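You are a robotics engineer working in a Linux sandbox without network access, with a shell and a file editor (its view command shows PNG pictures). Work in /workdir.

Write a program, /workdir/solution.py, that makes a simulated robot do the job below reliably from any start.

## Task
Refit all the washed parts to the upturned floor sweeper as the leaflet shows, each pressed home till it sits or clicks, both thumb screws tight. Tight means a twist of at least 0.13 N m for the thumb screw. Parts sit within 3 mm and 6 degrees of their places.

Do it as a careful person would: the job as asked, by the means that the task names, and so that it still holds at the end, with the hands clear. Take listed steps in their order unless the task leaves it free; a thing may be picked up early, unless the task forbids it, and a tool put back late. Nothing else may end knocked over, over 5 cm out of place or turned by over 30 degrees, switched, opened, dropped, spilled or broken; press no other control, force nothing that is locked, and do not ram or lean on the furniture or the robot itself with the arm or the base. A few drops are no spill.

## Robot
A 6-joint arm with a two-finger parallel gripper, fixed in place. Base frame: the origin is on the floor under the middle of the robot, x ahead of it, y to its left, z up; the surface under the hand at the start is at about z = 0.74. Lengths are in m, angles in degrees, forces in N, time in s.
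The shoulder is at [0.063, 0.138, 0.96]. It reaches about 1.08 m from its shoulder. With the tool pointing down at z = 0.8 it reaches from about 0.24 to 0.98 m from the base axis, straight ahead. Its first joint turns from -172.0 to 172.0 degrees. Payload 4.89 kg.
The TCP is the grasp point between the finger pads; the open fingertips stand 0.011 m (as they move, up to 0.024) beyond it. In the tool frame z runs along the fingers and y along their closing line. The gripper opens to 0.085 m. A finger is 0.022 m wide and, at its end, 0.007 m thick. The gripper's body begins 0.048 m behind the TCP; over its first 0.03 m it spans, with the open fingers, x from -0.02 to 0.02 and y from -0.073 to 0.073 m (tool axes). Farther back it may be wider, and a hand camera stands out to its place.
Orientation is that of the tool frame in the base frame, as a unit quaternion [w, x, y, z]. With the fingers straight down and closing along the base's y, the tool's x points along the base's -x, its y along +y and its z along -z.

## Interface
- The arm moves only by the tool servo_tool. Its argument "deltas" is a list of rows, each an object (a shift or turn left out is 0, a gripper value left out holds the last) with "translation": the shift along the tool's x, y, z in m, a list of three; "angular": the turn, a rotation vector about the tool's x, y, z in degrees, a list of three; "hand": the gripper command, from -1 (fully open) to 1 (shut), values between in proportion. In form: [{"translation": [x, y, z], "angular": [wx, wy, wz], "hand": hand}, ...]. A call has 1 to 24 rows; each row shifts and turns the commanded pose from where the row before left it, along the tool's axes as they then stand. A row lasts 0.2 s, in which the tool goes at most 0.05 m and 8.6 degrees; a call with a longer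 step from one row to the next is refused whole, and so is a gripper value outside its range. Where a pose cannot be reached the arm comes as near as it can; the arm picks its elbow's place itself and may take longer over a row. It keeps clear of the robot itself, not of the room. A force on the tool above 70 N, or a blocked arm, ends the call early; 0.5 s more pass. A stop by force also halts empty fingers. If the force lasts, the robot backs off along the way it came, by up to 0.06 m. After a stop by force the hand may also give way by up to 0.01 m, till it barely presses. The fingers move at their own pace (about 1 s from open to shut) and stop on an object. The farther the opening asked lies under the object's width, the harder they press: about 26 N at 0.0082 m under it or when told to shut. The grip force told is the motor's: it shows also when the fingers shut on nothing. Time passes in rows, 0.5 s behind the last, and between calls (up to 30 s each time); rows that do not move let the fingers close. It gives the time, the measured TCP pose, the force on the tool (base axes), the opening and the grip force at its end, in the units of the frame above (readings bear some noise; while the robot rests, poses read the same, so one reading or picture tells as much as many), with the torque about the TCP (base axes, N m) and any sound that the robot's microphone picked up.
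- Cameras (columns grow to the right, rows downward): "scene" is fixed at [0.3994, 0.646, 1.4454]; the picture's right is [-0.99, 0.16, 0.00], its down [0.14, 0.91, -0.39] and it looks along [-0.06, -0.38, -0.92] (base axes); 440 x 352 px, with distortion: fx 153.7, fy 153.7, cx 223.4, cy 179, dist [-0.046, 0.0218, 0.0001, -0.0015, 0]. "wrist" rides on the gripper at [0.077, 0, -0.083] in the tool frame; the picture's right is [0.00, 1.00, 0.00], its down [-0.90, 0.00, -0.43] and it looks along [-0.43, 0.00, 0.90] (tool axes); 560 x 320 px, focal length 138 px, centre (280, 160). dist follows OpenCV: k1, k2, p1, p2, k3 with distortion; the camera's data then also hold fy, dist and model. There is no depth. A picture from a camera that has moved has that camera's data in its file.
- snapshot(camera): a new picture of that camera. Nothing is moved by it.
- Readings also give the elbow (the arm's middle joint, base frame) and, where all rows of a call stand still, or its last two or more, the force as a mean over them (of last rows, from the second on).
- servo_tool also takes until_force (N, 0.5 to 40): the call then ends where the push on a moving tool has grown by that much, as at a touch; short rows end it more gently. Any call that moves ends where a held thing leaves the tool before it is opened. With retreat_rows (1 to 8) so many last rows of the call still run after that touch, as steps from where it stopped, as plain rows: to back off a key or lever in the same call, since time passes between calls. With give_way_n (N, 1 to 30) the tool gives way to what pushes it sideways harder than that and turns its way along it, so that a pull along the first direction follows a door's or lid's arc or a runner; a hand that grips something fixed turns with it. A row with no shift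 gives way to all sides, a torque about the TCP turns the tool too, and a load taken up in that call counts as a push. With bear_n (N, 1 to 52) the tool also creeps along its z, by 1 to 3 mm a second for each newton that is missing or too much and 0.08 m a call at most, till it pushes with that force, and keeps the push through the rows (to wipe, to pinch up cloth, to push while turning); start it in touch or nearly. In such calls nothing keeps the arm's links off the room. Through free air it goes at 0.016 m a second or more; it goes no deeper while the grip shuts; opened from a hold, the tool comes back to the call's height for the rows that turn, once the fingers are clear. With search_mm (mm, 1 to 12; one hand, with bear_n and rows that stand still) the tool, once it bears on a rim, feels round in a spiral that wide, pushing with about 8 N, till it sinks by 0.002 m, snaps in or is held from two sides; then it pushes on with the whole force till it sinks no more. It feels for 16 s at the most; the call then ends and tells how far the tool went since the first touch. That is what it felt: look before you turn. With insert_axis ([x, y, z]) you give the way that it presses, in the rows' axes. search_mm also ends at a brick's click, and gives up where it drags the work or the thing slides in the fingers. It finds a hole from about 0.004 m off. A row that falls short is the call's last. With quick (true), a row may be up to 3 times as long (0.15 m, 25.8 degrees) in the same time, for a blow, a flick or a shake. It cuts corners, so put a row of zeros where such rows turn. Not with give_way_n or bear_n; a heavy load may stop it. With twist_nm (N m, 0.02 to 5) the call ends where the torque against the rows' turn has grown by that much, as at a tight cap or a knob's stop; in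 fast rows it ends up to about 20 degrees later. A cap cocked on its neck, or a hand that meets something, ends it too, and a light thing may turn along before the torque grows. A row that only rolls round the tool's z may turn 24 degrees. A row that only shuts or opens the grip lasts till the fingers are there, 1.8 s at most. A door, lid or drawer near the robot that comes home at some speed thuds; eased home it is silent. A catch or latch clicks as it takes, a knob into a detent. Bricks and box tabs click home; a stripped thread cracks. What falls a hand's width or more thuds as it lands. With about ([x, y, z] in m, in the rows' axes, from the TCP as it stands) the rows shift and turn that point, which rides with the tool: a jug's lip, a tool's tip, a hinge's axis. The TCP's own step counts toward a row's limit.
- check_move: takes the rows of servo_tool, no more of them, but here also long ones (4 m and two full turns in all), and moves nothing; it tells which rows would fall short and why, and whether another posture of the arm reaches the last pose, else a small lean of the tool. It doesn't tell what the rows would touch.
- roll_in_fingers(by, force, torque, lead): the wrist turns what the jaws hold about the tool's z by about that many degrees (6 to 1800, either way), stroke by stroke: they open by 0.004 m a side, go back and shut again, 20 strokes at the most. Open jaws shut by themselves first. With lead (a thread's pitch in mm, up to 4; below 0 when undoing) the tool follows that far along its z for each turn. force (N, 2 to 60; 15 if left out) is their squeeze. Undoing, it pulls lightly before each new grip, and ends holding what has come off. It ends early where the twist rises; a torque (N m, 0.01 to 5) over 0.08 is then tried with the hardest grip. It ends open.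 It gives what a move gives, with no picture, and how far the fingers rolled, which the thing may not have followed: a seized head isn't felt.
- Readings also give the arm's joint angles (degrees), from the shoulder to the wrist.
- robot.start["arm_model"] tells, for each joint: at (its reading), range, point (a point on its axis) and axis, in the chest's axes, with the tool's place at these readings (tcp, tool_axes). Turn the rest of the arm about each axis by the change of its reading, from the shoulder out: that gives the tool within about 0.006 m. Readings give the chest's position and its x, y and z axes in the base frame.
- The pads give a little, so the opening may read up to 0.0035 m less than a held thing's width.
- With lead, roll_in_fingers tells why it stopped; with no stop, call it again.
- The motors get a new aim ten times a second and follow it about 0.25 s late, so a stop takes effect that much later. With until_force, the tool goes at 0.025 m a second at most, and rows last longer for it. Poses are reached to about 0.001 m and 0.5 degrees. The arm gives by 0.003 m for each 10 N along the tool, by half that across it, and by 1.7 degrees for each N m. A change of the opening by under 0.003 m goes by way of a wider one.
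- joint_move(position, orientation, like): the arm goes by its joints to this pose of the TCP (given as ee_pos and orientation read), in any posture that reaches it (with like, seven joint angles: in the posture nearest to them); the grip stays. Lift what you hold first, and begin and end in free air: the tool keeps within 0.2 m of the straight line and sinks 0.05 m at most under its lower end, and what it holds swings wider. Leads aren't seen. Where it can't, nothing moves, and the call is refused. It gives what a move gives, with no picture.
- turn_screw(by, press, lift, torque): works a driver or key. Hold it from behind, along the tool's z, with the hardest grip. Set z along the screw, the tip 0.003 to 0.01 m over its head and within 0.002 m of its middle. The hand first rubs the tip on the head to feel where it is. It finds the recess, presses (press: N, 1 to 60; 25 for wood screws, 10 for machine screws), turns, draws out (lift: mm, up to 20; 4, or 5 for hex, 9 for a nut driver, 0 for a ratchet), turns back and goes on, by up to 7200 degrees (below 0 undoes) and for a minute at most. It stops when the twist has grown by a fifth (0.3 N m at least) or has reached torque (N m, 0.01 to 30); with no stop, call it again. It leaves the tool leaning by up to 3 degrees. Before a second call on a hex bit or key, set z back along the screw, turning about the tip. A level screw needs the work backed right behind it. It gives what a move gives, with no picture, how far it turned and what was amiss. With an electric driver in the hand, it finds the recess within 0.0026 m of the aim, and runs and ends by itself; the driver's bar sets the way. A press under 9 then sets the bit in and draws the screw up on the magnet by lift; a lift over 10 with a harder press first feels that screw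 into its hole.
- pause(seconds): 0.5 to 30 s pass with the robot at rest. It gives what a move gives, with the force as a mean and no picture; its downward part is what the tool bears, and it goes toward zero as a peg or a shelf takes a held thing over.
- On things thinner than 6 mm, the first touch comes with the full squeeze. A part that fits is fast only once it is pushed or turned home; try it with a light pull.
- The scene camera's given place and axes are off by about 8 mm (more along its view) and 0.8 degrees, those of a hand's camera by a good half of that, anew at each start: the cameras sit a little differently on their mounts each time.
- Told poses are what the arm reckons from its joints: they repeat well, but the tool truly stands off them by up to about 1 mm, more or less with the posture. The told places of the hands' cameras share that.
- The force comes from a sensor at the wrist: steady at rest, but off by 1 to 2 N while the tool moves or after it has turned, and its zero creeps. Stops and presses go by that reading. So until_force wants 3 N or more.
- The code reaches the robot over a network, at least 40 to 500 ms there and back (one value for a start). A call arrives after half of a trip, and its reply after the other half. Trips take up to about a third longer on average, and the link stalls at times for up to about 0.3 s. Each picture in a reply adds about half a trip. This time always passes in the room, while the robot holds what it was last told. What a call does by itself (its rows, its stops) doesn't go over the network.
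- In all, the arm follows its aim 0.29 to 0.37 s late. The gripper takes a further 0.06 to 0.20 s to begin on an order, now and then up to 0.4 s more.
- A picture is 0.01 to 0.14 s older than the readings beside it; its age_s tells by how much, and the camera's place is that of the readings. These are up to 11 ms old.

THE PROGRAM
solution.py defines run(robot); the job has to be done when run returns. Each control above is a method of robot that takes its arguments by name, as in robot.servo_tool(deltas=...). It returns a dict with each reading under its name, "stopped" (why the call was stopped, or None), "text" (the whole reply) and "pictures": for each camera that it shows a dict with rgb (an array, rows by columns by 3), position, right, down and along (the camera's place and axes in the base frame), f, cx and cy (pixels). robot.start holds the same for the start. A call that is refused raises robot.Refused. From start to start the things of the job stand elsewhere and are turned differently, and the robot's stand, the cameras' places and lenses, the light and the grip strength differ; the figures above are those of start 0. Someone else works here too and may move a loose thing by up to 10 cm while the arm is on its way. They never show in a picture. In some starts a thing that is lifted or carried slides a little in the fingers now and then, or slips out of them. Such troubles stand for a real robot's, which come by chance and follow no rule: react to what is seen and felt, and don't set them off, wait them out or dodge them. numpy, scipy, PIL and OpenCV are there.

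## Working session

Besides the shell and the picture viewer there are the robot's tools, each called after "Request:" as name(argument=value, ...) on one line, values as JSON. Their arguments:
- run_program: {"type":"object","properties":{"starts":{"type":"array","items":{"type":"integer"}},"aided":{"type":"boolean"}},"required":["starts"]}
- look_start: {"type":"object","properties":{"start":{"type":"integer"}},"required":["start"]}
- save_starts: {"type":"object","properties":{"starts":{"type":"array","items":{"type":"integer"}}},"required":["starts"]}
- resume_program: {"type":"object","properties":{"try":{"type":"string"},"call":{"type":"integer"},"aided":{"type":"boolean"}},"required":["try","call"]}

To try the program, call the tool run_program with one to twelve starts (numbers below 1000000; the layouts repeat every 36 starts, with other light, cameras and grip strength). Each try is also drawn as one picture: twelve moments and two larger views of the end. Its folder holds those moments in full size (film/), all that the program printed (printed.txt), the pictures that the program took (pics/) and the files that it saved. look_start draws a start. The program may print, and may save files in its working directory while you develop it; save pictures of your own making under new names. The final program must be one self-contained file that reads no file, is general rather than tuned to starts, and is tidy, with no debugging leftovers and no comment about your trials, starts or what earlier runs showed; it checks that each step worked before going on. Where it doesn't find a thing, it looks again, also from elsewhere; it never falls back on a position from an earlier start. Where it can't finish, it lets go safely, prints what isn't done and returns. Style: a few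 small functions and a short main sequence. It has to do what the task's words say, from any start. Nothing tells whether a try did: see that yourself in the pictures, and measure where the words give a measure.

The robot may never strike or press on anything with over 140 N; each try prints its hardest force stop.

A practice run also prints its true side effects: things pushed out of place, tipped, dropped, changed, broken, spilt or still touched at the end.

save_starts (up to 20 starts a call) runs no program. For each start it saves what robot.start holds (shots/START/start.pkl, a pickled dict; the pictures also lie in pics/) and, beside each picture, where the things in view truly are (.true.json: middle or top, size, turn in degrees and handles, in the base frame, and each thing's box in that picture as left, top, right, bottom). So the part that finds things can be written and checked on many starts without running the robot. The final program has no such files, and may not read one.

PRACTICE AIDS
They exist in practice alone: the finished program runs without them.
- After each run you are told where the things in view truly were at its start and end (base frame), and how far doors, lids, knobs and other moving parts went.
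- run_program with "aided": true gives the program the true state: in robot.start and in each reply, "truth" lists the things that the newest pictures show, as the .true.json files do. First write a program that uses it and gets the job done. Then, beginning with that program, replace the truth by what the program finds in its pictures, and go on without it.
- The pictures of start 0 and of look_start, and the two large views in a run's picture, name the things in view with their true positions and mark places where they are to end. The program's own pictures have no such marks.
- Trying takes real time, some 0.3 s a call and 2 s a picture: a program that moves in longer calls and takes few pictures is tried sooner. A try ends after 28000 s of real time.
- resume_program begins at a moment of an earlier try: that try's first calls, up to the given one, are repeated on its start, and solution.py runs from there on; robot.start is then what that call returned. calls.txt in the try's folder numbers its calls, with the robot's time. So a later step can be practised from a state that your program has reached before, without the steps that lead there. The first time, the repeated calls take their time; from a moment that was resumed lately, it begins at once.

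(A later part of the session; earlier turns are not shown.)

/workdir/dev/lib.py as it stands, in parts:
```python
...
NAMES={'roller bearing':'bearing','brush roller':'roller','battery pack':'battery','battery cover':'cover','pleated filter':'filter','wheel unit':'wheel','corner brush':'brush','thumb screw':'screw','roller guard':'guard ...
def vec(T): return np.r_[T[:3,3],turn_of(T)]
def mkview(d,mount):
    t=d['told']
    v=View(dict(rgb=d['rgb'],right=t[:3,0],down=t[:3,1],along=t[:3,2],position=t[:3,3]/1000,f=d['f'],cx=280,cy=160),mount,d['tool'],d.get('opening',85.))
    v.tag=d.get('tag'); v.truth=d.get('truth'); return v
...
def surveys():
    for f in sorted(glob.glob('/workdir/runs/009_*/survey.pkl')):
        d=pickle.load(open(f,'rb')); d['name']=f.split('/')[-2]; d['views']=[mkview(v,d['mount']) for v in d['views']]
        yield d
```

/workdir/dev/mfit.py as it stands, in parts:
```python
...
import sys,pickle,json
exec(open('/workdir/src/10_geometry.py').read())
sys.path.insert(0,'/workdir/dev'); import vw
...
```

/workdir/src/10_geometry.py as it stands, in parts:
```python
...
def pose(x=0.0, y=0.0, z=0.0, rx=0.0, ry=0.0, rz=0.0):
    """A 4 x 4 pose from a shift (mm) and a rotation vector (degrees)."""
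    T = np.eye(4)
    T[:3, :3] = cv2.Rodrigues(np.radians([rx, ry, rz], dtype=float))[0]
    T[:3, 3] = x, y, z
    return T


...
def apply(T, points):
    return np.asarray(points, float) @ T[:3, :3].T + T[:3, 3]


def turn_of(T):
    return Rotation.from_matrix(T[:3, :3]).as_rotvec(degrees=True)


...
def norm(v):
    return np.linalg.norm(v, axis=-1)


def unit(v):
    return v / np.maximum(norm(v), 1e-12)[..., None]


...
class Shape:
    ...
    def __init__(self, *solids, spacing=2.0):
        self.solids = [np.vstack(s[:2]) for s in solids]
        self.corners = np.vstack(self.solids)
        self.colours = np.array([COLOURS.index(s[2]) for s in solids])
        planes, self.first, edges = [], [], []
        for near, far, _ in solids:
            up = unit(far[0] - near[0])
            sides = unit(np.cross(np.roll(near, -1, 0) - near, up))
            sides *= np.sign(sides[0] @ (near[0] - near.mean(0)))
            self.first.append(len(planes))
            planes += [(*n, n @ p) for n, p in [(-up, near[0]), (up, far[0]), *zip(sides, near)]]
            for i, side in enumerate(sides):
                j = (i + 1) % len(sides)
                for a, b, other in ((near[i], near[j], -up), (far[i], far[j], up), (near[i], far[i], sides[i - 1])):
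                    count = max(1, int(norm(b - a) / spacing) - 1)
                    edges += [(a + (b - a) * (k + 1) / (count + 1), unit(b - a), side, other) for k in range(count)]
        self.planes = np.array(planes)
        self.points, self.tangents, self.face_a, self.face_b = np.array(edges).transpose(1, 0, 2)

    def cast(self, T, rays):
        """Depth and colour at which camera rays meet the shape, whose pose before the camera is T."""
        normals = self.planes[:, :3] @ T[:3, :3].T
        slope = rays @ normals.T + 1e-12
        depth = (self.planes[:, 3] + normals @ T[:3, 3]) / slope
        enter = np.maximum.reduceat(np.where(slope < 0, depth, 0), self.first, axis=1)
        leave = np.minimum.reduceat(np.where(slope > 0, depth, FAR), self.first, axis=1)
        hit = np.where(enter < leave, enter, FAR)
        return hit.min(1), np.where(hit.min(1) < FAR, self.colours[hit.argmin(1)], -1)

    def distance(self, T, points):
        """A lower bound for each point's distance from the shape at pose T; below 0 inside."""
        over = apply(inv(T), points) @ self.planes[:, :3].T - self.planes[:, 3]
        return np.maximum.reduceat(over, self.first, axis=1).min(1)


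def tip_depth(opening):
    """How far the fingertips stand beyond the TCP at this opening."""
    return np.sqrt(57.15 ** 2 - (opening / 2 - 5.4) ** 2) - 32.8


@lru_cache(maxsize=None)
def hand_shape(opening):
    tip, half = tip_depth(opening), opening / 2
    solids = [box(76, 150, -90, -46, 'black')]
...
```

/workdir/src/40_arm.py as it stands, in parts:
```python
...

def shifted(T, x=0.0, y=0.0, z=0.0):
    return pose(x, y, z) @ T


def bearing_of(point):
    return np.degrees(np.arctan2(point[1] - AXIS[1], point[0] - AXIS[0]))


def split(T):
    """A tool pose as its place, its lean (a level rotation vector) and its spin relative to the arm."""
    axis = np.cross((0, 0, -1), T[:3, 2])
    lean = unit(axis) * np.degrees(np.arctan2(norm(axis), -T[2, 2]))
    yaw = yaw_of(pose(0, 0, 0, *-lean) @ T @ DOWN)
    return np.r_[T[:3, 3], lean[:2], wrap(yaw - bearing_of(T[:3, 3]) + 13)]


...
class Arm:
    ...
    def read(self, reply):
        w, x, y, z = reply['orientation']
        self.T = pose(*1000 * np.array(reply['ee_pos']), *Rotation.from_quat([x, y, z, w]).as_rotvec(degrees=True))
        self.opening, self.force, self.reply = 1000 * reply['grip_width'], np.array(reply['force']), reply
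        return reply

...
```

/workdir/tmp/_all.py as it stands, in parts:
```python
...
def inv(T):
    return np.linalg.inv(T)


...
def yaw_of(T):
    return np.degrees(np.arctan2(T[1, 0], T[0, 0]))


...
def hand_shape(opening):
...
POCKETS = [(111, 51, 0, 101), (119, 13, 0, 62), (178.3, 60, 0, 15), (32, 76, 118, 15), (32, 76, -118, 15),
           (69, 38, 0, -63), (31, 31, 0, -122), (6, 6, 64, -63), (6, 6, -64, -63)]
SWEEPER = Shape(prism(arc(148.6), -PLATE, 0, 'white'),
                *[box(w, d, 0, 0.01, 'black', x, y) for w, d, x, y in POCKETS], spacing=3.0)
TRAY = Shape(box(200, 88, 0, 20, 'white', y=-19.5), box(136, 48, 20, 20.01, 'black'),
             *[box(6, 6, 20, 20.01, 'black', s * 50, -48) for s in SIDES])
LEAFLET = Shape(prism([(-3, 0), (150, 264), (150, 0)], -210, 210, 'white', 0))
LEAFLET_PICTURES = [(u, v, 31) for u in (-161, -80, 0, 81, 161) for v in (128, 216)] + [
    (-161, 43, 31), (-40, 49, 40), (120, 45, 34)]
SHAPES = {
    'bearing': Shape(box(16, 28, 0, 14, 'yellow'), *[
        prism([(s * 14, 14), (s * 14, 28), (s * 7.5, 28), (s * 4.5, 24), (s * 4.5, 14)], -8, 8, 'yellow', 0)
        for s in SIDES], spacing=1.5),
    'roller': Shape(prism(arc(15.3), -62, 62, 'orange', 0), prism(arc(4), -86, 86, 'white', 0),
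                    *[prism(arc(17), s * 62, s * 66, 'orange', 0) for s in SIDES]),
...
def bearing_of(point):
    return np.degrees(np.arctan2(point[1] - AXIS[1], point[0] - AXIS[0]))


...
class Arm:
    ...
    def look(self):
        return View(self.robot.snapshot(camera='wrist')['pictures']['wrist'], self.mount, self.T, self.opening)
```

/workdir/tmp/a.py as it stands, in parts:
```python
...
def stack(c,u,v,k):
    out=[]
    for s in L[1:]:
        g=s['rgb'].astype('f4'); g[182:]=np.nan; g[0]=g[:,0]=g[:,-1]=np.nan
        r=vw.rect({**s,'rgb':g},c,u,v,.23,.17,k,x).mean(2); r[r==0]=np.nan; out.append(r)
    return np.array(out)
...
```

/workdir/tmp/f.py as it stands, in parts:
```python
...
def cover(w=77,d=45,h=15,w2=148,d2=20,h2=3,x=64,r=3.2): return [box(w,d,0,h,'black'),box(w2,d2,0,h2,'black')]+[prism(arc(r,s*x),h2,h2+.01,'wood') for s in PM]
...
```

```bash
cd /workdir; cat > src/00_head.py <<'E'
"""Refit the washed parts to the upturned floor sweeper, in the leaflet's order.

Lengths are in mm, angles in degrees, forces in N; poses are 4 x 4 matrices in the base frame.
"""
from functools import lru_cache
from itertools import product

import cv2
import numpy as np
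from scipy.optimize import least_squares
from scipy.spatial import ConvexHull, cKDTree
from scipy.spatial.transform import Rotation

FAR = 1e6
SIDES = (-1, 1)
TABLE_Z = 740.0
PLATE = 62.0  # height of the sweeper's upturned plate over the table
RAMPS = {  # each colour from shade to full light
    'wood': [(14, 9, 4), (40, 30, 17), (110, 87, 59), (200, 165, 120), (205, 185, 155)],
    'black': [(0, 0, 0), (66, 64, 64)],
    'white': [(72, 68, 62), (252, 248, 244)],
    'red': [(30, 1, 0), (90, 11, 7), (160, 46, 40), (220, 72, 66), (246, 126, 117)],
    'orange': [(30, 7, 2), (110, 45, 15), (205, 113, 48), (248, 152, 70)],
    'yellow': [(38, 23, 1), (110, 77, 13), (205, 175, 72), (250, 222, 96)],
    'green': [(5, 18, 2), (29, 69, 22), (57, 109, 52), (108, 202, 109)],
    'teal': [(2, 16, 16), (23, 67, 66), (50, 110, 110), (80, 190, 190), (170, 230, 230)],
    'blue': [(3, 6, 18), (14, 33, 68), (50, 92, 165), (126, 160, 215)],
}
COLOURS = list(RAMPS)
E
python3 - <<'E'
s=open('/workdir/src/10_geometry.py').read()
old=s[s.index('    def cast('):s.index('    def distance(')]
new='''    def cast(self, T, rays):
        """Depth, colour and face at which camera rays meet the shape, whose pose before the camera is T."""
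        normals = self.planes[:, :3] @ T[:3, :3].T
        slope = rays @ normals.T + 1e-12
        depth = (self.planes[:, 3] + normals @ T[:3, 3]) / slope
        enter = np.maximum.reduceat(np.where(slope < 0, depth, 0), self.first, axis=1)
        leave = np.minimum.reduceat(np.where(slope > 0, depth, FAR), self.first, axis=1)
        hit = np.where(enter < leave, enter, FAR)
        nearest = hit.min(1)
        faces = self.planes[(depth == nearest[:, None]).argmax(1), :3]
        return nearest, np.where(nearest < FAR, self.colours[hit.argmin(1)], -1), faces

'''
s=s.replace(old,new)
s=s.replace('''        return np.maximum.reduceat(over, self.first, axis=1).min(1)
''','''        return np.maximum.reduceat(over, self.first, axis=1).min(1)

    def settled(self, T, floor):
        """The pose in which the shape comes to rest on a level floor when it is let go at T."""
        faces, down = ConvexHull(self.corners - self.middle).equations, -T[2, :3]
        for _ in range(4):
            down = faces[(faces[:, :3] @ down / faces[:, 3]).argmin(), :3]
        centre = apply(T, self.middle)
        T = pose(*centre, *swing(T[:3, :3] @ down, (0, 0, -1))) @ pose(*-centre) @ T
        return shifted(T, z=floor - apply(T, self.corners)[:, 2].min())
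''')
s=s.replace('''        planes, self.first, edges = [], [], []
''','''        self.middle = np.average([s.mean(0) for s in self.solids], 0, [ConvexHull(s).volume for s in self.solids])
        self.radius = norm(self.corners).max()
        planes, self.first, edges = [], [], []
''')
s=s.replace('''def turn_of(T):''','''def shifted(T, x=0.0, y=0.0, z=0.0):
    return pose(x, y, z) @ T


def swing(a, b):
    """The rotation vector of the least turn from direction a to direction b."""
    axis = np.cross(a, b)
    return unit(axis) * np.degrees(np.arctan2(norm(axis), np.dot(a, b)))


def turn_of(T):''')
open('/workdir/src/10_geometry.py','w').write(s)
s=open('/workdir/src/40_arm.py').read()
s=s.replace('''def shifted(T, x=0.0, y=0.0, z=0.0):
    return pose(x, y, z) @ T


''','')
s=s.replace('''    axis = np.cross((0, 0, -1), T[:3, 2])
    lean = unit(axis) * np.degrees(np.arctan2(norm(axis), -T[2, 2]))
''','''    lean = swing((0, 0, -1), T[:3, 2])
''')
open('/workdir/src/40_arm.py','w').write(s)
E
cat > tmp/t.py <<'E'
from dev.lib import *
for k,s in SHAPES.items():
    print(k,s.middle,[ (s.settled(R,0)[2].round(2).tolist()) for R in (pose(),pose(rx=180),pose(rx=90),pose(ry=90))])
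E
./py tmp/t.py; grep -h -A12 '"thumb screw"' shots/{8,30}/pics/*scene.true.json | tr -d ' \n' | sed 's/"name"/\n/g' | grep thumb | cut -c1-200
```

```text
bearing [ 0.    0.   12.74] [[0.0, 0.0, 1.0, 0.0], [0.0, 0.0, -1.0, 28.0], [0.0, 1.0, 0.0, 14.0], [-1.0, 0.0, 0.0, 8.0]]
roller [-0. -0.  0.] [[0.0, 0.13, 0.99, 16.85], [0.0, 0.13, -0.99, 16.85], [0.0, 0.99, 0.13, 16.85], [-1.0, 0.0, 0.0, 86.0]]
guard [0.  0.  8.1] [[0.0, 0.0, 1.0, 0.0], [0.0, 0.0, -1.0, 26.0], [0.0, 1.0, 0.0, 36.0], [-1.0, 0.0, 0.0, 96.0]]
wiper [0.   0.   9.42] [[0.0, 0.0, 1.0, 0.0], [0.0, 0.0, -1.0, 26.0], [0.0, 0.97, -0.23, 7.9], [-0.99, 0.0, -0.12, 59.65]]
cup [ 0.    0.   16.81] [[0.0, 0.0, 1.0, 0.0], [0.0, 0.0, -1.0, 44.0], [0.0, 1.0, 0.0, 25.0], [-1.0, 0.0, 0.0, 55.0]]
battery [ 0.   0.  18.5] [[0.0, 0.0, 1.0, 0.0], [0.0, 0.0, -1.0, 37.01], [0.0, 1.0, 0.0, 18.5], [-1.0, 0.0, 0.0, 34.0]]
filter [ 0.    0.   10.93] [[0.0, 0.0, 1.0, 0.0], [0.0, 0.0, -1.0, 35.0], [0.0, 1.0, 0.0, 21.0], [-1.0, 0.0, 0.0, 24.3]]
lid [0.   0.   6.82] [[0.0, 0.0, 1.0, 0.0], [0.0, 0.0, -1.0, 13.0], [0.0, 1.0, 0.0, 25.0], [-1.0, 0.0, 0.0, 55.0]]
cover [-0.  -0.   6.9] [[0.0, 0.0, 1.0, 0.0], [0.0, 0.0, -1.0, 15.0], [0.0, 1.0, 0.0, 22.5], [0.0, 0.0, -1.0, 15.0]]
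screw [-0.    0.   25.04] [[0.0, 0.0, 1.0, 0.0], [0.0, 0.0, -1.0, 32.0], [0.13, 0.99, -0.0, 12.1], [-0.99, 0.13, -0.0, 12.1]]
caster [ 0.   -0.   17.49] [[0.0, 0.0, 1.0, 0.0], [0.0, -0.93, -0.37, 23.12], [0.0, 1.0, 0.0, 15.0], [-1.0, 0.0, 0.0, 15.0]]
wheel [ 0.    0.   24.24] [[0.0, 0.0, 1.0, 0.0], [0.0, -0.13, -0.99, 57.5], [0.0, 1.0, 0.0, 37.5], [-1.0, 0.0, 0.0, 15.5]]
brush [-0.   -0.    8.86] [[0.0, 0.0, 1.0, 0.0], [0.0, 0.0, -1.0, 21.72], [0.0, 0.0, 1.0, 0.0], [-0.79, 0.46, 0.41, 10.03]]
:"thumbscrew","centre":[0.142,0.722,0.76],"size":[0.024,0.024,0.032],"yaw":17.0,"tilt":0,"foot_top_z":[0.744,0.776],"box":[81,148,86,154]},{
:"thumbscrew","centre":[0.27,0.651,0.752],"size":[0.024,0.024,0.032],"yaw":51.0,"tilt":91,"foot_top_z":[0.735,0.768]},{
:"thumbscrew","centre":[0.312,0.889,0.756],"size":[0.024,0.024,0.032],"yaw":-70.0,"tilt":0,"foot_top_z":[0.74,0.772]},{
:"thumbscrew","centre":[0.25,0.618,0.752],"size":[0.024,0.024,0.032],"yaw":-88.0,"tilt":91,"foot_top_z":[0.735,0.769]},{
```

```bash
cd /workdir; cat > src/30_vision.py <<'E'
# ---------------------------------------------------------------- pictures

def grid(*axes):
    return np.stack(np.meshgrid(*axes, indexing='ij'), -1).reshape(-1, len(axes)).astype(float)


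def sample(image, pixels, outside=0.0, method=cv2.INTER_LINEAR):
    where = pixels.reshape(-1, pixels.shape[-2], 2).astype(np.float32)
    values = cv2.remap(image, where, None, method, borderValue=(outside,) * 4)
    return values.reshape(pixels.shape[:-1] + image.shape[2:])


@lru_cache(maxsize=None)
def colour_table():
    """For each of 64 x 64 x 64 shades, the chance that it is each of the colours."""
    shades = grid(*[np.arange(1.5, 256, 4)] * 3)
    lines = [np.vstack([np.linspace(a, b, 40) for a, b in zip(ramp, ramp[1:])]) for ramp in RAMPS.values()]
    off = np.stack([cKDTree(line).query(shades)[0] for line in lines], 1)
    odds = (1 + (off / (5 + 0.06 * shades.max(1, keepdims=True))) ** 2) ** -3
    return (odds / (odds.sum(1, keepdims=True) + 0.002)).astype(np.float32)


class Lens:
    """What is learnt about a camera: how it sits on its mount, and its colour cast."""

    def __init__(self):
        self.mount, self.tint = np.eye(4), np.ones(3)


class View:
    """A picture with the camera's pose and the hand's."""

    def __init__(self, picture, lens, tool=None, opening=85.0):
        self.rgb, self.lens, self.tool = picture['rgb'], lens, tool
        self.hand = hand_shape(round(opening))
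        self.told = np.eye(4)
        axes = np.array([picture['right'], picture['down'], picture['along']]).T
        self.told[:3, :3] = Rotation.from_matrix(axes).as_matrix()
        self.told[:3, 3] = 1000 * np.array(picture['position'])
        self.f, self.centre = picture['f'], np.array([picture['cx'], picture['cy']]) - 0.5
        self.dist = picture.get('dist', (0, 0))
        self.smooth = cv2.GaussianBlur(self.rgb.astype(np.float32), (0, 0), 0.7)

    @property
    def camera(self):
        return self.told @ self.lens.mount

    def pixels(self, points):
        """Where points, given before the camera, lie in the picture."""
        q = points[..., :2] / np.maximum(points[..., 2:], 1.0)
        if self.dist[0]:
            r2 = (q ** 2).sum(-1, keepdims=True)
            q = q * (1 + self.dist[0] * r2 + self.dist[1] * r2 ** 2)
        return q * self.f + self.centre

    def project(self, points):
        return self.pixels(apply(inv(self.camera), points))

    def rays(self, pixels):
        return np.c_[(pixels - self.centre) / self.f, np.ones(len(pixels))]

    def inside(self, pixels, margin=3):
        return ((pixels > margin) & (pixels < np.array(self.rgb.shape[1::-1]) - 1 - margin)).all(-1)

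    def chances(self, values):
        """The chance of each colour for these pixel values."""
        return colour_table()[(values / (4 * self.lens.tint)).astype(int).clip(0, 63) @ (4096, 64, 1)]

    def covered(self, things=(), grow=2):
        """The mask of pixels that the hand or these (shape, pose) pairs cover."""
        mask = np.zeros(self.rgb.shape[:2], np.uint8)
        for shape, T in list(things) + ([] if self.tool is None else [(self.hand, self.tool)]):
            local = inv(self.camera) @ T
            for corners in shape.solids:
                q = self.pixels(in_front(apply(local, corners))).round().astype(np.int32)
                if len(q):
                    cv2.fillConvexPoly(mask, cv2.convexHull(q), 1)
        return cv2.dilate(mask, np.ones((2 * grow + 1,) * 2)) > 0


def in_front(corners, near=10.0):
    """The corners of a convex solid once all that lies behind the camera is cut off."""
    front, back = corners[corners[:, 2] > near], corners[corners[:, 2] <= near, None]
    cuts = front + (back - front) * (front[:, 2:] - near) / (front - back)[..., 2:]
    return np.vstack([front, cuts.reshape(-1, 3)])


# ---------------------------------------------------------------- fitting shapes to their edges

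def visible_edges(shape, T, view, others):
    """The shape's edge points that show in the view, their pixels and normals, and the colours and faces on both sides."""
    local = inv(view.camera) @ T
    points, to_eye = apply(local, shape.points), inv(local)[:3, 3] - shape.points
    front_a, front_b = (shape.face_a * to_eye).sum(1) > 0, (shape.face_b * to_eye).sum(1) > 0
    pixels = view.pixels(points)
    index = np.flatnonzero((front_a | front_b) & (points[:, 2] > 20) & view.inside(pixels))
    points, pixels = points[index], pixels[index]
    along = unit(view.pixels(points + 0.1 * shape.tangents[index] @ local[:3, :3].T) - pixels)
    normals = along[:, ::-1] * (1, -1)
    casts = [shape.cast(local, view.rays(pixels + s * 0.2 * normals)) for s in SIDES]
    depths, colours, faces = (np.stack(both, 1) for both in zip(*casts))
    rise = np.diff(faces @ T[2, :3])[:, 0]
    keep = np.flatnonzero(((colours[:, 0] != colours[:, 1]) | (abs(rise) > 0.7) & (colours[:, 0] >= 0))
                          & (shape.cast(local, view.rays(pixels))[0] > points[:, 2] - 0.1))
    for (other, place, slack), s in product([(view.hand, view.tool, 15)] + [(*o, -3) for o in others], SIDES):
        depth = other.cast(inv(view.camera) @ place, view.rays(pixels[keep] + s * 2.5 * normals[keep]))[0]
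        keep = keep[depth > points[keep, 2] + slack]
    return shape.points[index[keep]], pixels[keep], normals[keep], colours[keep], rise[keep]


def measure_edges(shape, T, view, others, reach):
    """Where the edges truly lie: the points, their normals and pixels in the picture, and how clearly each shows."""
    points, pixels, normals, colours, rise = visible_edges(shape, T, view, others)
    if not len(points):
        return points, normals, pixels, rise
    steps = np.arange(-reach - 2, reach + 2.01, 0.5)
    line = pixels[:, None] + normals[:, None] * steps[:, None]
    across = normals[:, None, ::-1] * (1, -1)
    profile = sum(sample(view.smooth, line + k * across, method=cv2.INTER_CUBIC) for k in (-0.8, 0, 0.8)) / 3
    slope, rows = norm(profile[:, 5:-3] - profile[:, 3:-5]), np.arange(len(points))
    chances = view.chances(profile)
    first, second = (chances[rows, :, c] * (c >= 0)[:, None] for c in colours.T)
    change = np.maximum(first[:, :-8] - first[:, 8:], second[:, 8:] - second[:, :-8])
    lighter = rise[:, None] * (profile[:, 6:-2] - profile[:, 2:-6]).sum(2) > 0
    crease = 0.6 * lighter * np.sqrt(first[:, :-8] * first[:, 8:])
    score = np.where(colours[:, :1] == colours[:, 1:], crease, change) * slope / (slope + 8)
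    score = score[:, 1:-1] * (slope[:, 1:-1] >= slope[:, 2:]) * (slope[:, 1:-1] > slope[:, :-2])
    at = (score / (1 + 0.5 * (steps[5:-5] / reach) ** 2)).argmax(1)
    before, peak, after = slope[rows, at], slope[rows, at + 1], slope[rows, at + 2]
    shift = steps[5:-5][at] + (0.25 * (before - after) / np.minimum(before - 2 * peak + after, -1e-6)).clip(-0.5, 0.5)
    return points, normals, pixels + normals * shift[:, None], score[rows, at].clip(0, 1)


def fit_edges(shape, T, views, slack, reaches, others=(), lens=None):
    """Refine a pose, and the mount of `lens` if given; gives the pose and the share of edges that bear it out.

    `slack` says how far the pose may shift along and turn about each base axis.
    """
    x = np.zeros(6 if lens is None else 12)
    centre, mount = apply(T, shape.middle), views[0].lens.mount

    def placed(x):
        if lens is not None:
            lens.mount = mount @ pose(*10 * x[6:])
        return pose(*centre) @ pose(*x[:6] * slack) @ pose(*-centre) @ T

    def misses(x):
        P = placed(x)
        return np.concatenate([((v.project(apply(P, p)) - q) * n).sum(1) for v, (p, n, q, _) in zip(views, seen)])

    for reach in reaches:
        seen = [measure_edges(shape, placed(x), view, others, reach) for view in views]
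        clear = np.concatenate([edges[3] for edges in seen])
        slopes = np.stack([misses(x + 0.005 * e) - misses(x - 0.005 * e) for e in np.eye(len(x))], 1) * 100
        miss = misses(x)
        for scale in reach * np.array([0.6, 0.4, 0.3, 0.2, 0.2, 0.2]):
            weighted = slopes.T * clear ** 2 / (1 + (miss / scale) ** 2)
            step = np.linalg.solve(weighted @ slopes + np.eye(len(x)), -weighted @ miss - x)
            x, miss = x + step, miss + slopes @ step
    return placed(x), ((abs(miss) < 0.7) & (clear > 0.15)).sum() / (len(miss) + 5)
E
cat > src/35_find.py <<'E'
# ---------------------------------------------------------------- finding things

def sweeper_pattern():
    points = grid(np.arange(-140, 141, 14), np.arange(-134, 141, 14), [0])
    points = points[norm(points) < 143]
    return points, np.any([(abs(points[:, 0] - x) < w / 2) & (abs(points[:, 1] - y) < d / 2) for w, d, x, y in POCKETS], 0)


def leaflet_pattern():
    points = grid(np.linspace(-201, 201, 31), np.arange(8, 260, 14), [0])
    dark = np.any([norm(points - (u, v, 0)) < r for u, v, r in LEAFLET_PICTURES], 0)
    return apply(pose(z=5, rx=60), points), dark


def match_pattern(pattern, views, centre, span, yaws, step):
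    """How well a light and dark pattern matches the views at best, and its pose then, on the level of `centre`."""
    points, dark = pattern
    shades = [np.where(v.covered(), -1, np.sqrt(cv2.blur(v.smooth.min(2), (2, 2)))).astype(np.float32) for v in views]
    best = (-1.0, None)
    for _ in range(2):
        places = centre + grid(*[np.arange(-span, span + 1, step)] * 2, [0])
        for yaw in yaws:
            world, scores = (places[:, None] + apply(pose(rz=yaw), points)).astype(np.float32), 0
            for view, shade in zip(views, shades):
                seen = sample(shade, view.project(world), -1, cv2.INTER_NEAREST)
                valid = seen >= 0
                count = valid.sum(1, keepdims=True) + 1e-6
                a = (seen - (seen * valid).sum(1, keepdims=True) / count) * valid
                b = ((dark * valid).sum(1, keepdims=True) / count - dark) * valid
                scores += (a * b).sum(1) / np.sqrt(((a * a).sum(1) + count[:, 0]) * len(dark) * dark.var()) / len(views)
            if scores.max() > best[0]:
                best = (scores.max(), pose(*places[scores.argmax()], rz=yaw))
        centre, span, step, yaws = best[1][:3, 3], 1.5 * step, step / 4, yaw_of(best[1]) + np.arange(-9, 10, 1.5)
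    return best


def tint_of(sweeper, views):
    """The camera's colour cast, read off the sweeper's grey plate."""
    points, dark = sweeper_pattern()
    values = np.vstack([sample(v.smooth, v.project(apply(sweeper, points[~dark]))) for v in views])
    values = values[(values.mean(1) > 60) & (values.max(1) < 245)]
    return np.median(values / values.mean(1, keepdims=True), 0)


def likeness(shape, T, views, others=()):
    """How well the pictures bear out the shape at pose T, up to 1: its colours within its outline and not around it."""
    scores, weights = [], []
    for view in views:
        outline = view.project(apply(T, shape.corners))
        low, high = (np.clip(q, 0, np.array(view.rgb.shape[1::-1]) - 1) for q in (outline.min(0) - 5, outline.max(0) + 5))
        step = int(np.sqrt(np.prod(high - low)) / 50) + 1
        columns, rows = (np.arange(int(a), int(b) + 1, step) for a, b in zip(low, high))
        rays = view.rays(grid(columns, rows))
        depth, colours, _ = shape.cast(inv(view.camera) @ T, rays)
        shown = ~view.covered()[rows][:, columns].T.ravel()
        for other, place in others:
            shown &= other.cast(inv(view.camera) @ place, rays)[0] >= depth - 3
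        inner = colours >= 0
        ring = shown & ~inner & (cv2.dilate(inner.reshape(len(columns), -1).astype(np.uint8), np.ones((7, 7))).ravel() > 0)
        chances = view.chances(view.smooth[rows][:, columns].transpose(1, 0, 2).reshape(-1, 3))
        patches = [chances[shown & (colours == c), c] for c in set(shape.colours) - {0}]
        sizes = np.sqrt([len(p) for p in patches]) + 1e-6
        scores.append(sum(p.sum() / s for p, s in zip(patches, sizes)) / sizes.sum()
                      - chances[ring, shape.colours[0]].sum() / (ring.sum() + 1))
        weights.append(np.sqrt((shown & inner).sum()) * (shown & inner).sum() / (inner.sum() + 1))
    return np.dot(scores, weights) / (sum(weights) + 1)


def guesses(shape, rests, views, area, hidden, count):
    """The likeliest poses of a shape that rests in one of these ways; `area` is a pose with a half width and depth."""
    frame, width, depth = area
    xs, ys = np.arange(-width, width + 1, 4), np.arange(-depth, depth + 1, 4)
    cells = apply(frame, grid(xs, ys, [0])).reshape(len(xs), len(ys), 3)
    logs = [np.where(v.covered(hidden), 1, np.log(0.1 + 0.85 * v.chances(v.smooth)[..., shape.colours[0]])) for v in views]

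    @lru_cache(maxsize=None)
    def filled(z):
        cells[..., 2] = z
        seen = np.stack([sample(log, v.project(cells), 1, cv2.INTER_NEAREST) for v, log in zip(views, logs)])
        return np.exp((np.minimum(seen, 0).sum(0) - 0.7) / ((seen < 0).sum(0) + 0.3)).astype(np.float32)

    reach = np.arange(-(shape.radius // 4) - 4, shape.radius // 4 + 5) * 4
    found = []
    for rest in rests:
        heights = apply(rest, shape.corners)[:, 2]
        turned = [shifted(pose(rz=yaw) @ rest, *-apply(pose(rz=yaw) @ rest, shape.middle)[:2]) for yaw in range(0, 360, 12)]
        maps = []
        for T in turned:
            levels = np.arange(heights.min() + 3, heights.max(), 7).round()
            off = shape.distance(T, grid(reach, reach, levels)).reshape(len(reach), len(reach), -1)
            inner, ring = np.clip(0.6 - off / 4, 0, 1), (off > 4) & (off < 14)
            kernels = (inner / inner.sum() - ring / ring.sum()).astype(np.float32)
            maps.append(sum(cv2.filter2D(filled(z), -1, kernels[..., k]) for k, z in enumerate(levels)))
        best, which = np.max(maps, 0), np.argmax(maps, 0)
        peaks = np.argwhere((best == cv2.dilate(best, np.ones((11, 11)))) & (best > 0.06))
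        found += sorted([(best[i, j], shifted(frame, z=-frame[2, 3]) @ pose(xs[i], ys[j]) @ turned[which[i, j]])
                         for i, j in peaks], key=lambda f: -f[0])[:count]
    return found
E
python3 - <<'E'
s=open('/workdir/dev/lib.py').read()
s=s.replace("d['views']=[mkview(v,d['mount']) for v in d['views']]","L=Lens(); L.mount=d['mount']; d['lens']=L; d['views']=[mkview(v,L) for v in d['views']]; L.tint=tint_of(d['body'],d['views'][:6])")
open('/workdir/dev/lib.py','w').write(s)
E
cat > tmp/t.py <<'E'
from dev.lib import *
t=time.time(); colour_table(); print(time.time()-t)
for n,d in enumerate(surveys()):
    if n>=int(sys.argv[1]): break
    V=d['views']; body=d['body']
    cal=[v for v in V if v.tag in('cal','high')]
    m0=d['lens'].mount; d['lens'].mount=np.eye(4); t=time.time()
    b,share=fit_edges(SWEEPER,body@pose(3,2,0,0,0,1),cal,(10,10,3,.5,.5,5),(10,8,5,3,2,2),lens=d['lens'])
    print(d['name'],share,vec(inv(body)@b),vec(inv(m0)@d['lens'].mount),time.time()-t)
    tr={}
    for v in V:
        for t in v.truth: tr[(t['name'],tuple(t['centre']))]=t
    area=(pose(*body[:3,3],rz=bearing_of(body[:3,3])-90)@pose(y=90),660,400)
    for k,s in SHAPES.items():
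        t0=time.time()
        G=guesses(s,[s.settled(pose(),TABLE_Z)],V,area,[(SWEEPER,body),(LEAFLET,d['leaf'])],5)
        T=[np.array(t['centre'][:2])*1000 for t in tr.values() if NAMES.get(t['name'])==k]+[np.zeros(2)]
        print('  ',k,round(time.time()-t0,1),[(round(float(sc),2),int(min(norm(P[:2,3]-np.array(T))))) for sc,P in G])
E
./py tmp/t.py 3
```

```text
1.1981990337371826
009_start11 0.8366523821527603 [-0.    0.02  0.17 -0.05  0.04 -0.06] [ 0.22  0.15 -0.26  0.   -0.07  0.05] 0.3720555305480957
   bearing 0.6 [(0.49, 2), (0.45, 1), (0.19, 177), (0.16, 757), (0.13, 152)]
   roller 0.9 [(0.5, 4), (0.07, 528), (0.07, 483)]
   guard 0.9 [(0.21, 7), (0.15, 315), (0.13, 560), (0.12, 544), (0.12, 502)]
   wiper 0.6 [(0.57, 3), (0.27, 534), (0.27, 889), (0.25, 498), (0.24, 558)]
   cup 0.9 [(0.22, 741), (0.16, 708), (0.08, 761), (0.08, 1263), (0.08, 782)]
   battery 0.7 [(0.29, 10), (0.13, 631), (0.13, 140)]
   filter 0.7 [(0.31, 168), (0.21, 257), (0.19, 8), (0.11, 2)]
   lid 0.3 [(0.63, 738), (0.36, 715), (0.24, 930), (0.23, 965), (0.23, 993)]
   cover 0.4 [(0.53, 1), (0.3, 299), (0.19, 479), (0.17, 611), (0.16, 309)]
   screw 0.7 [(0.5, 2), (0.16, 3)]
   caster 0.8 [(0.35, 565), (0.32, 496), (0.29, 517), (0.27, 617), (0.27, 646)]
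   wheel 1.1 [(0.24, 2), (0.24, 2)]
   brush 0.5 [(0.55, 5), (0.51, 5), (0.46, 103), (0.06, 434)]
009_start13 0.8471636193155181 [-0.   -0.01  0.03 -0.1   0.08  0.14] [-0.1  -0.03 -0.07 -0.03  0.05 -0.14] 0.4213368892669678
   bearing 0.6 [(0.57, 3), (0.54, 3), (0.18, 687), (0.18, 201), (0.09, 259)]
   roller 1.2 [(0.51, 4), (0.07, 577), (0.07, 480)]
   guard 1.0 [(0.2, 4), (0.11, 246), (0.11, 87), (0.1, 593), (0.1, 205)]
   wiper 0.6 [(0.56, 4), (0.3, 545), (0.3, 494), (0.27, 185), (0.25, 590)]
   cup 1.1 [(0.21, 897), (0.17, 654), (0.11, 810), (0.1, 679), (0.08, 823)]
   battery 0.8 [(0.29, 3), (0.14, 137), (0.12, 738)]
   filter 0.8 [(0.29, 281), (0.26, 222), (0.19, 8), (0.15, 8)]
   lid 0.4 [(0.62, 897), (0.39, 657), (0.28, 804), (0.27, 900), (0.24, 823)]
   cover 0.4 [(0.4, 5), (0.27, 202), (0.21, 389), (0.21, 287), (0.21, 474)]
   screw 0.7 [(0.47, 1), (0.46, 2)]
   caster 0.9 [(0.38, 837), (0.34, 584), (0.34, 525), (0.31, 477), (0.3, 544)]
   wheel 1.3 [(0.25, 5), (0.21, 27)]
   brush 0.5 [(0.56, 9), (0.51, 9), (0.39, 142)]
009_start15 0.8198267074413863 [-0.02 -0.01 -0.08 -0.09 -0.03 -0.05] [ 0.05 -0.05  0.03 -0.   -0.03  0.05] 0.408038854598999
   bearing 0.6 [(0.54, 1), (0.48, 1), (0.15, 646), (0.15, 89), (0.14, 596)]
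   roller 1.0 [(0.47, 4), (0.06, 670), (0.06, 622), (0.06, 511), (0.06, 583)]
   guard 1.2 [(0.27, 5), (0.18, 312), (0.13, 453), (0.13, 593), (0.12, 620)]
   wiper 0.6 [(0.38, 0), (0.28, 843), (0.27, 533), (0.25, 495), (0.25, 508)]
   cup 0.9 [(0.22, 827), (0.19, 891), (0.12, 917), (0.1, 775), (0.1, 794)]
   battery 0.7 [(0.25, 5), (0.14, 779), (0.13, 143)]
   filter 0.7 [(0.25, 126), (0.24, 70), (0.14, 4), (0.14, 4)]
   lid 0.3 [(0.65, 825), (0.36, 889), (0.32, 757), (0.31, 779), (0.25, 830)]
   cover 0.4 [(0.49, 5), (0.27, 305), (0.26, 336), (0.26, 370), (0.24, 523)]
   screw 0.7 [(0.5, 2), (0.46, 1)]
   caster 0.9 [(0.34, 269), (0.31, 363), (0.27, 329), (0.27, 697), (0.26, 320)]
   wheel 1.3 [(0.26, 2), (0.24, 10)]
   brush 0.6 [(0.54, 6), (0.52, 6), (0.33, 142), (0.25, 165)]
```

```bash
cd /workdir; python3 - <<'E'
s=open('/workdir/src/35_find.py').read()
s=s[:s.index('def guesses(')]+'''class Plan:
    """The colours of an area as seen from above, merged from several views for a given height."""
    CELL = 3.0

    def __init__(self, views, frame, width, depth, hidden):
        self.views, self.frame, self.layers = views, frame, {}
        xs, ys = np.arange(-width, width, self.CELL), np.arange(-depth, depth, self.CELL)
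        self.cells = apply(frame, grid(xs, ys, [0])).reshape(len(xs), len(ys), 3)
        self.shown = [(~v.covered(hidden)).astype(np.float32) for v in views]

    def layer(self, z):
        if z not in self.layers:
            self.cells[..., 2], total, weights = z, 0, 0.002
            for view, shown in zip(self.views, self.shown):
                pixels = view.project(self.cells)
                weight = (sample(shown, pixels) * unit(view.camera[:3, 3] - self.cells)[..., 2] ** 4)[..., None]
                total, weights = total + weight * view.chances(sample(view.smooth, pixels)), weights + weight
            self.layers[z] = (total / weights).astype(np.float32)
        return self.layers[z]

    def guesses(self, shape, rest, count):
        """The likeliest poses, with scores, of a shape that lies as at `rest` but anywhere and turned any way."""
        rest = shifted(rest, *-apply(rest, shape.middle)[:2])
        corners = apply(rest, shape.corners)
        z = 8 * round((corners[:, 2].max() + apply(rest, shape.middle)[2]) / 16)
        half = int((norm(corners[:, :2]).max() + 14) / self.CELL)
        points = grid(*[np.arange(-half, half + 1) * self.CELL] * 2, [z])
        colours = sorted(set(shape.colours) | {0})
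        looks = [shape.cast(shifted(rest, *-eye), points - eye)[1].clip(0) for eye in grid(*[(-900, 0, 900)] * 2, [z + 2500])]
        pattern = np.mean([look[:, None] == colours for look in looks], 0).reshape(2 * half + 1, -1, len(colours))
        near = cv2.dilate((pattern[..., 0] < 0.6).astype(np.float32), np.ones((9, 9)))
        image, maps = self.layer(z)[..., colours], []
        for yaw in range(0, 360, 10):
            turn = cv2.getRotationMatrix2D((half, half), yaw, 1)
            expected, mask = (cv2.warpAffine(a.astype(np.float32), turn, near.shape, borderMode=cv2.BORDER_REPLICATE)
                              for a in (pattern, near))
            miss = cv2.filter2D((image ** 2).sum(2), -1, mask) + (mask[..., None] * expected ** 2).sum()
            miss -= 2 * sum(cv2.filter2D(image[..., k], -1, mask * expected[..., k]) for k in range(len(colours)))
            maps.append(1 - miss / (mask * ((expected[..., 1:] ** 2).sum(2) + (1 - expected[..., 0]) ** 2)).sum())
        best, which = np.max(maps, 0), np.argmax(maps, 0)
        peaks = np.argwhere((best == cv2.dilate(best, np.ones((13, 13)))) & (best > 0.1))
        return sorted([(best[i, j], pose(*self.cells[i, j, :2], rz=yaw_of(self.frame) + 10 * which[i, j]) @ rest)
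                       for i, j in peaks], key=lambda guess: -guess[0])[:count]
'''
open('/workdir/src/35_find.py','w').write(s)
E
cat > tmp/t.py <<'E'
from dev.lib import *
for n,d in enumerate(surveys()):
    if n>=int(sys.argv[1]): break
    V=d['views']; body=d['body']
    print(d['name'])
    tr={}
    for v in V:
        for t in v.truth: tr[(t['name'],tuple(t['centre']))]=t
    plan=Plan(V,pose(*body[:3,3],rz=bearing_of(body[:3,3])-90)@pose(y=90),660,400,[(SWEEPER,body),(LEAFLET,d['leaf'])])
    for k,s in list(SHAPES.items())+[('tray',TRAY)]:
        t0=time.time()
        G=plan.guesses(s,s.settled(pose(),TABLE_Z),5)
        T=[np.array(t['centre'][:2])*1000 for t in tr.values() if NAMES.get(t['name'])==k]+[np.zeros(2)]
        print('  ',k,round(time.time()-t0,1),[(round(float(sc),2),int(min(norm(P[:2,3]-np.array(T))))) for sc,P in G])
    pal=np.array([r[-2] if i not in(2,) else r[-1] for i,r in enumerate(RAMPS.values())],float); pal[1]=60
    cv2.imwrite(f'tmp/p{n}.png',cv2.resize(np.rot90(plan.layer(760)@pal)[...,::-1],None,fx=2,fy=2))
E
./py tmp/t.py 4; ./py -c "
import cv2,numpy as np
I=[cv2.imread(f'tmp/p{i}.png') for i in range(4)];cv2.imwrite('tmp/a.png',np.vstack([np.hstack(I[:2]),np.hstack(I[2:])]))"
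```

```text
009_start11
   bearing 3.5 [(0.81, 1), (0.51, 5), (0.46, 204), (0.45, 352), (0.43, 736)]
   roller 1.7 [(0.39, 5), (0.34, 100), (0.31, 729), (0.3, 525), (0.29, 671)]
   guard 1.4 [(0.73, 1), (0.43, 429), (0.43, 412), (0.39, 55), (0.38, 249)]
   wiper 1.2 [(0.8, 3), (0.6, 223), (0.59, 196), (0.59, 237), (0.57, 199)]
   cup 1.4 [(0.88, 704), (0.85, 733), (0.64, 936), (0.62, 866), (0.6, 895)]
   battery 1.3 [(0.83, 1), (0.56, 547), (0.53, 416), (0.52, 682), (0.49, 150)]
   filter 1.3 [(0.73, 1), (0.7, 0), (0.53, 133), (0.5, 158), (0.5, 236)]
   lid 1.6 [(0.94, 737), (0.82, 707), (0.6, 938), (0.58, 1076), (0.58, 875)]
   cover 1.4 [(0.91, 2), (0.6, 592), (0.58, 311), (0.55, 325), (0.55, 369)]
   screw 0.9 [(0.9, 0), (0.69, 7), (0.41, 574), (0.39, 87), (0.31, 200)]
   caster 1.3 [(0.78, 744), (0.55, 547), (0.51, 407), (0.51, 467), (0.5, 574)]
   wheel 1.9 [(0.76, 5), (0.76, 5), (0.47, 453), (0.45, 252), (0.44, 403)]
   brush 1.3 [(0.8, 6), (0.74, 7), (0.37, 98), (0.33, 331), (0.28, 293)]
   tray 1.4 [(0.78, 568), (0.69, 342), (0.66, 360), (0.64, 334), (0.63, 311)]
009_start13
   bearing 1.0 [(0.9, 0), (0.86, 1), (0.45, 289), (0.43, 624), (0.43, 251)]
   roller 1.1 [(0.38, 5), (0.35, 82), (0.29, 957), (0.27, 504), (0.27, 544)]
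   guard 1.0 [(0.72, 5), (0.33, 435), (0.33, 479), (0.33, 415), (0.33, 513)]
   wiper 0.8 [(0.82, 7), (0.66, 111), (0.54, 592), (0.51, 376), (0.48, 577)]
   cup 1.0 [(0.91, 654), (0.88, 882), (0.7, 931), (0.7, 951), (0.62, 849)]
   battery 1.0 [(0.84, 3), (0.56, 204), (0.52, 567), (0.5, 569), (0.49, 719)]
   filter 1.1 [(0.72, 2), (0.68, 1), (0.59, 130), (0.55, 205), (0.54, 291)]
   lid 1.6 [(0.91, 892), (0.85, 654), (0.71, 887), (0.61, 819), (0.6, 574)]
   cover 1.2 [(0.91, 2), (0.55, 883), (0.55, 527), (0.55, 398), (0.53, 471)]
   screw 0.7 [(0.88, 0), (0.82, 2), (0.4, 748), (0.39, 163), (0.33, 245)]
   caster 0.9 [(0.65, 838), (0.52, 451), (0.51, 542), (0.51, 484), (0.48, 941)]
   wheel 1.8 [(0.76, 5), (0.72, 2), (0.52, 439), (0.49, 118), (0.48, 367)]
   brush 1.2 [(0.8, 7), (0.75, 8), (0.36, 164), (0.34, 133), (0.33, 190)]
   tray 1.2 [(0.79, 565), (0.62, 451), (0.62, 400), (0.62, 479), (0.61, 317)]
009_start15
   bearing 0.9 [(0.91, 2), (0.88, 4), (0.43, 315), (0.42, 785), (0.42, 64)]
   roller 1.1 [(0.36, 146), (0.35, 10), (0.32, 584), (0.3, 716), (0.29, 634)]
   guard 1.0 [(0.82, 4), (0.45, 58), (0.44, 67), (0.37, 142), (0.35, 337)]
   wiper 1.3 [(0.77, 2), (0.52, 572), (0.5, 273), (0.49, 296), (0.48, 269)]
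   cup 1.1 [(0.88, 816), (0.76, 889), (0.67, 774), (0.63, 1037), (0.58, 1034)]
   battery 0.9 [(0.91, 2), (0.53, 144), (0.53, 614), (0.52, 672), (0.51, 579)]
   filter 1.1 [(0.76, 2), (0.72, 2), (0.63, 255), (0.56, 80), (0.52, 154)]
   lid 1.6 [(0.95, 822), (0.69, 887), (0.62, 762), (0.6, 1056), (0.58, 726)]
   cover 1.5 [(0.92, 0), (0.66, 614), (0.57, 488), (0.57, 554), (0.55, 362)]
   screw 0.8 [(0.9, 1), (0.67, 0), (0.42, 335), (0.4, 735), (0.34, 312)]
   caster 1.0 [(0.67, 4), (0.52, 696), (0.5, 678), (0.5, 585), (0.5, 1015)]
   wheel 1.4 [(0.69, 7), (0.51, 338), (0.51, 518), (0.5, 455), (0.49, 297)]
   brush 0.9 [(0.78, 7), (0.76, 6), (0.34, 342), (0.33, 111), (0.2, 67)]
   tray 1.0 [(0.77, 563), (0.65, 327), (0.64, 311), (0.64, 346), (0.62, 384)]
009_start16
   bearing 1.0 [(0.85, 2), (0.84, 1), (0.45, 166), (0.44, 150), (0.43, 122)]
   roller 1.4 [(0.68, 4), (0.34, 164), (0.33, 59), (0.32, 48), (0.31, 473)]
   guard 1.0 [(0.78, 0), (0.36, 57), (0.34, 53), (0.33, 342), (0.31, 378)]
   wiper 0.9 [(0.87, 0), (0.55, 101), (0.49, 619), (0.47, 662), (0.45, 160)]
   cup 1.0 [(0.93, 639), (0.86, 708), (0.64, 1024), (0.64, 857), (0.63, 994)]
   battery 1.0 [(0.82, 2), (0.55, 681), (0.5, 609), (0.48, 168), (0.46, 807)]
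   filter 0.9 [(0.74, 2), (0.59, 1), (0.59, 199), (0.52, 244), (0.51, 189)]
   lid 1.2 [(0.95, 708), (0.89, 640), (0.62, 875), (0.61, 905), (0.6, 838)]
   cover 1.2 [(0.9, 3), (0.56, 502), (0.55, 361), (0.55, 587), (0.55, 358)]
   screw 0.7 [(0.86, 0), (0.84, 2), (0.38, 710), (0.29, 73), (0.28, 198)]
   caster 0.9 [(0.68, 0), (0.52, 474), (0.5, 77), (0.5, 223), (0.48, 152)]
   wheel 1.5 [(0.78, 3), (0.72, 5), (0.56, 505), (0.52, 209), (0.45, 424)]
   brush 1.0 [(0.78, 5), (0.78, 5), (0.35, 82), (0.35, 64), (0.33, 153)]
   tray 1.0 [(0.73, 333), (0.67, 544), (0.67, 346), (0.63, 322), (0.62, 357)][ WARN:0@22.363] global loadsave.cpp:1063 imwrite_ Unsupported depth image for selected encoder is fallbacked to CV_8U.
```

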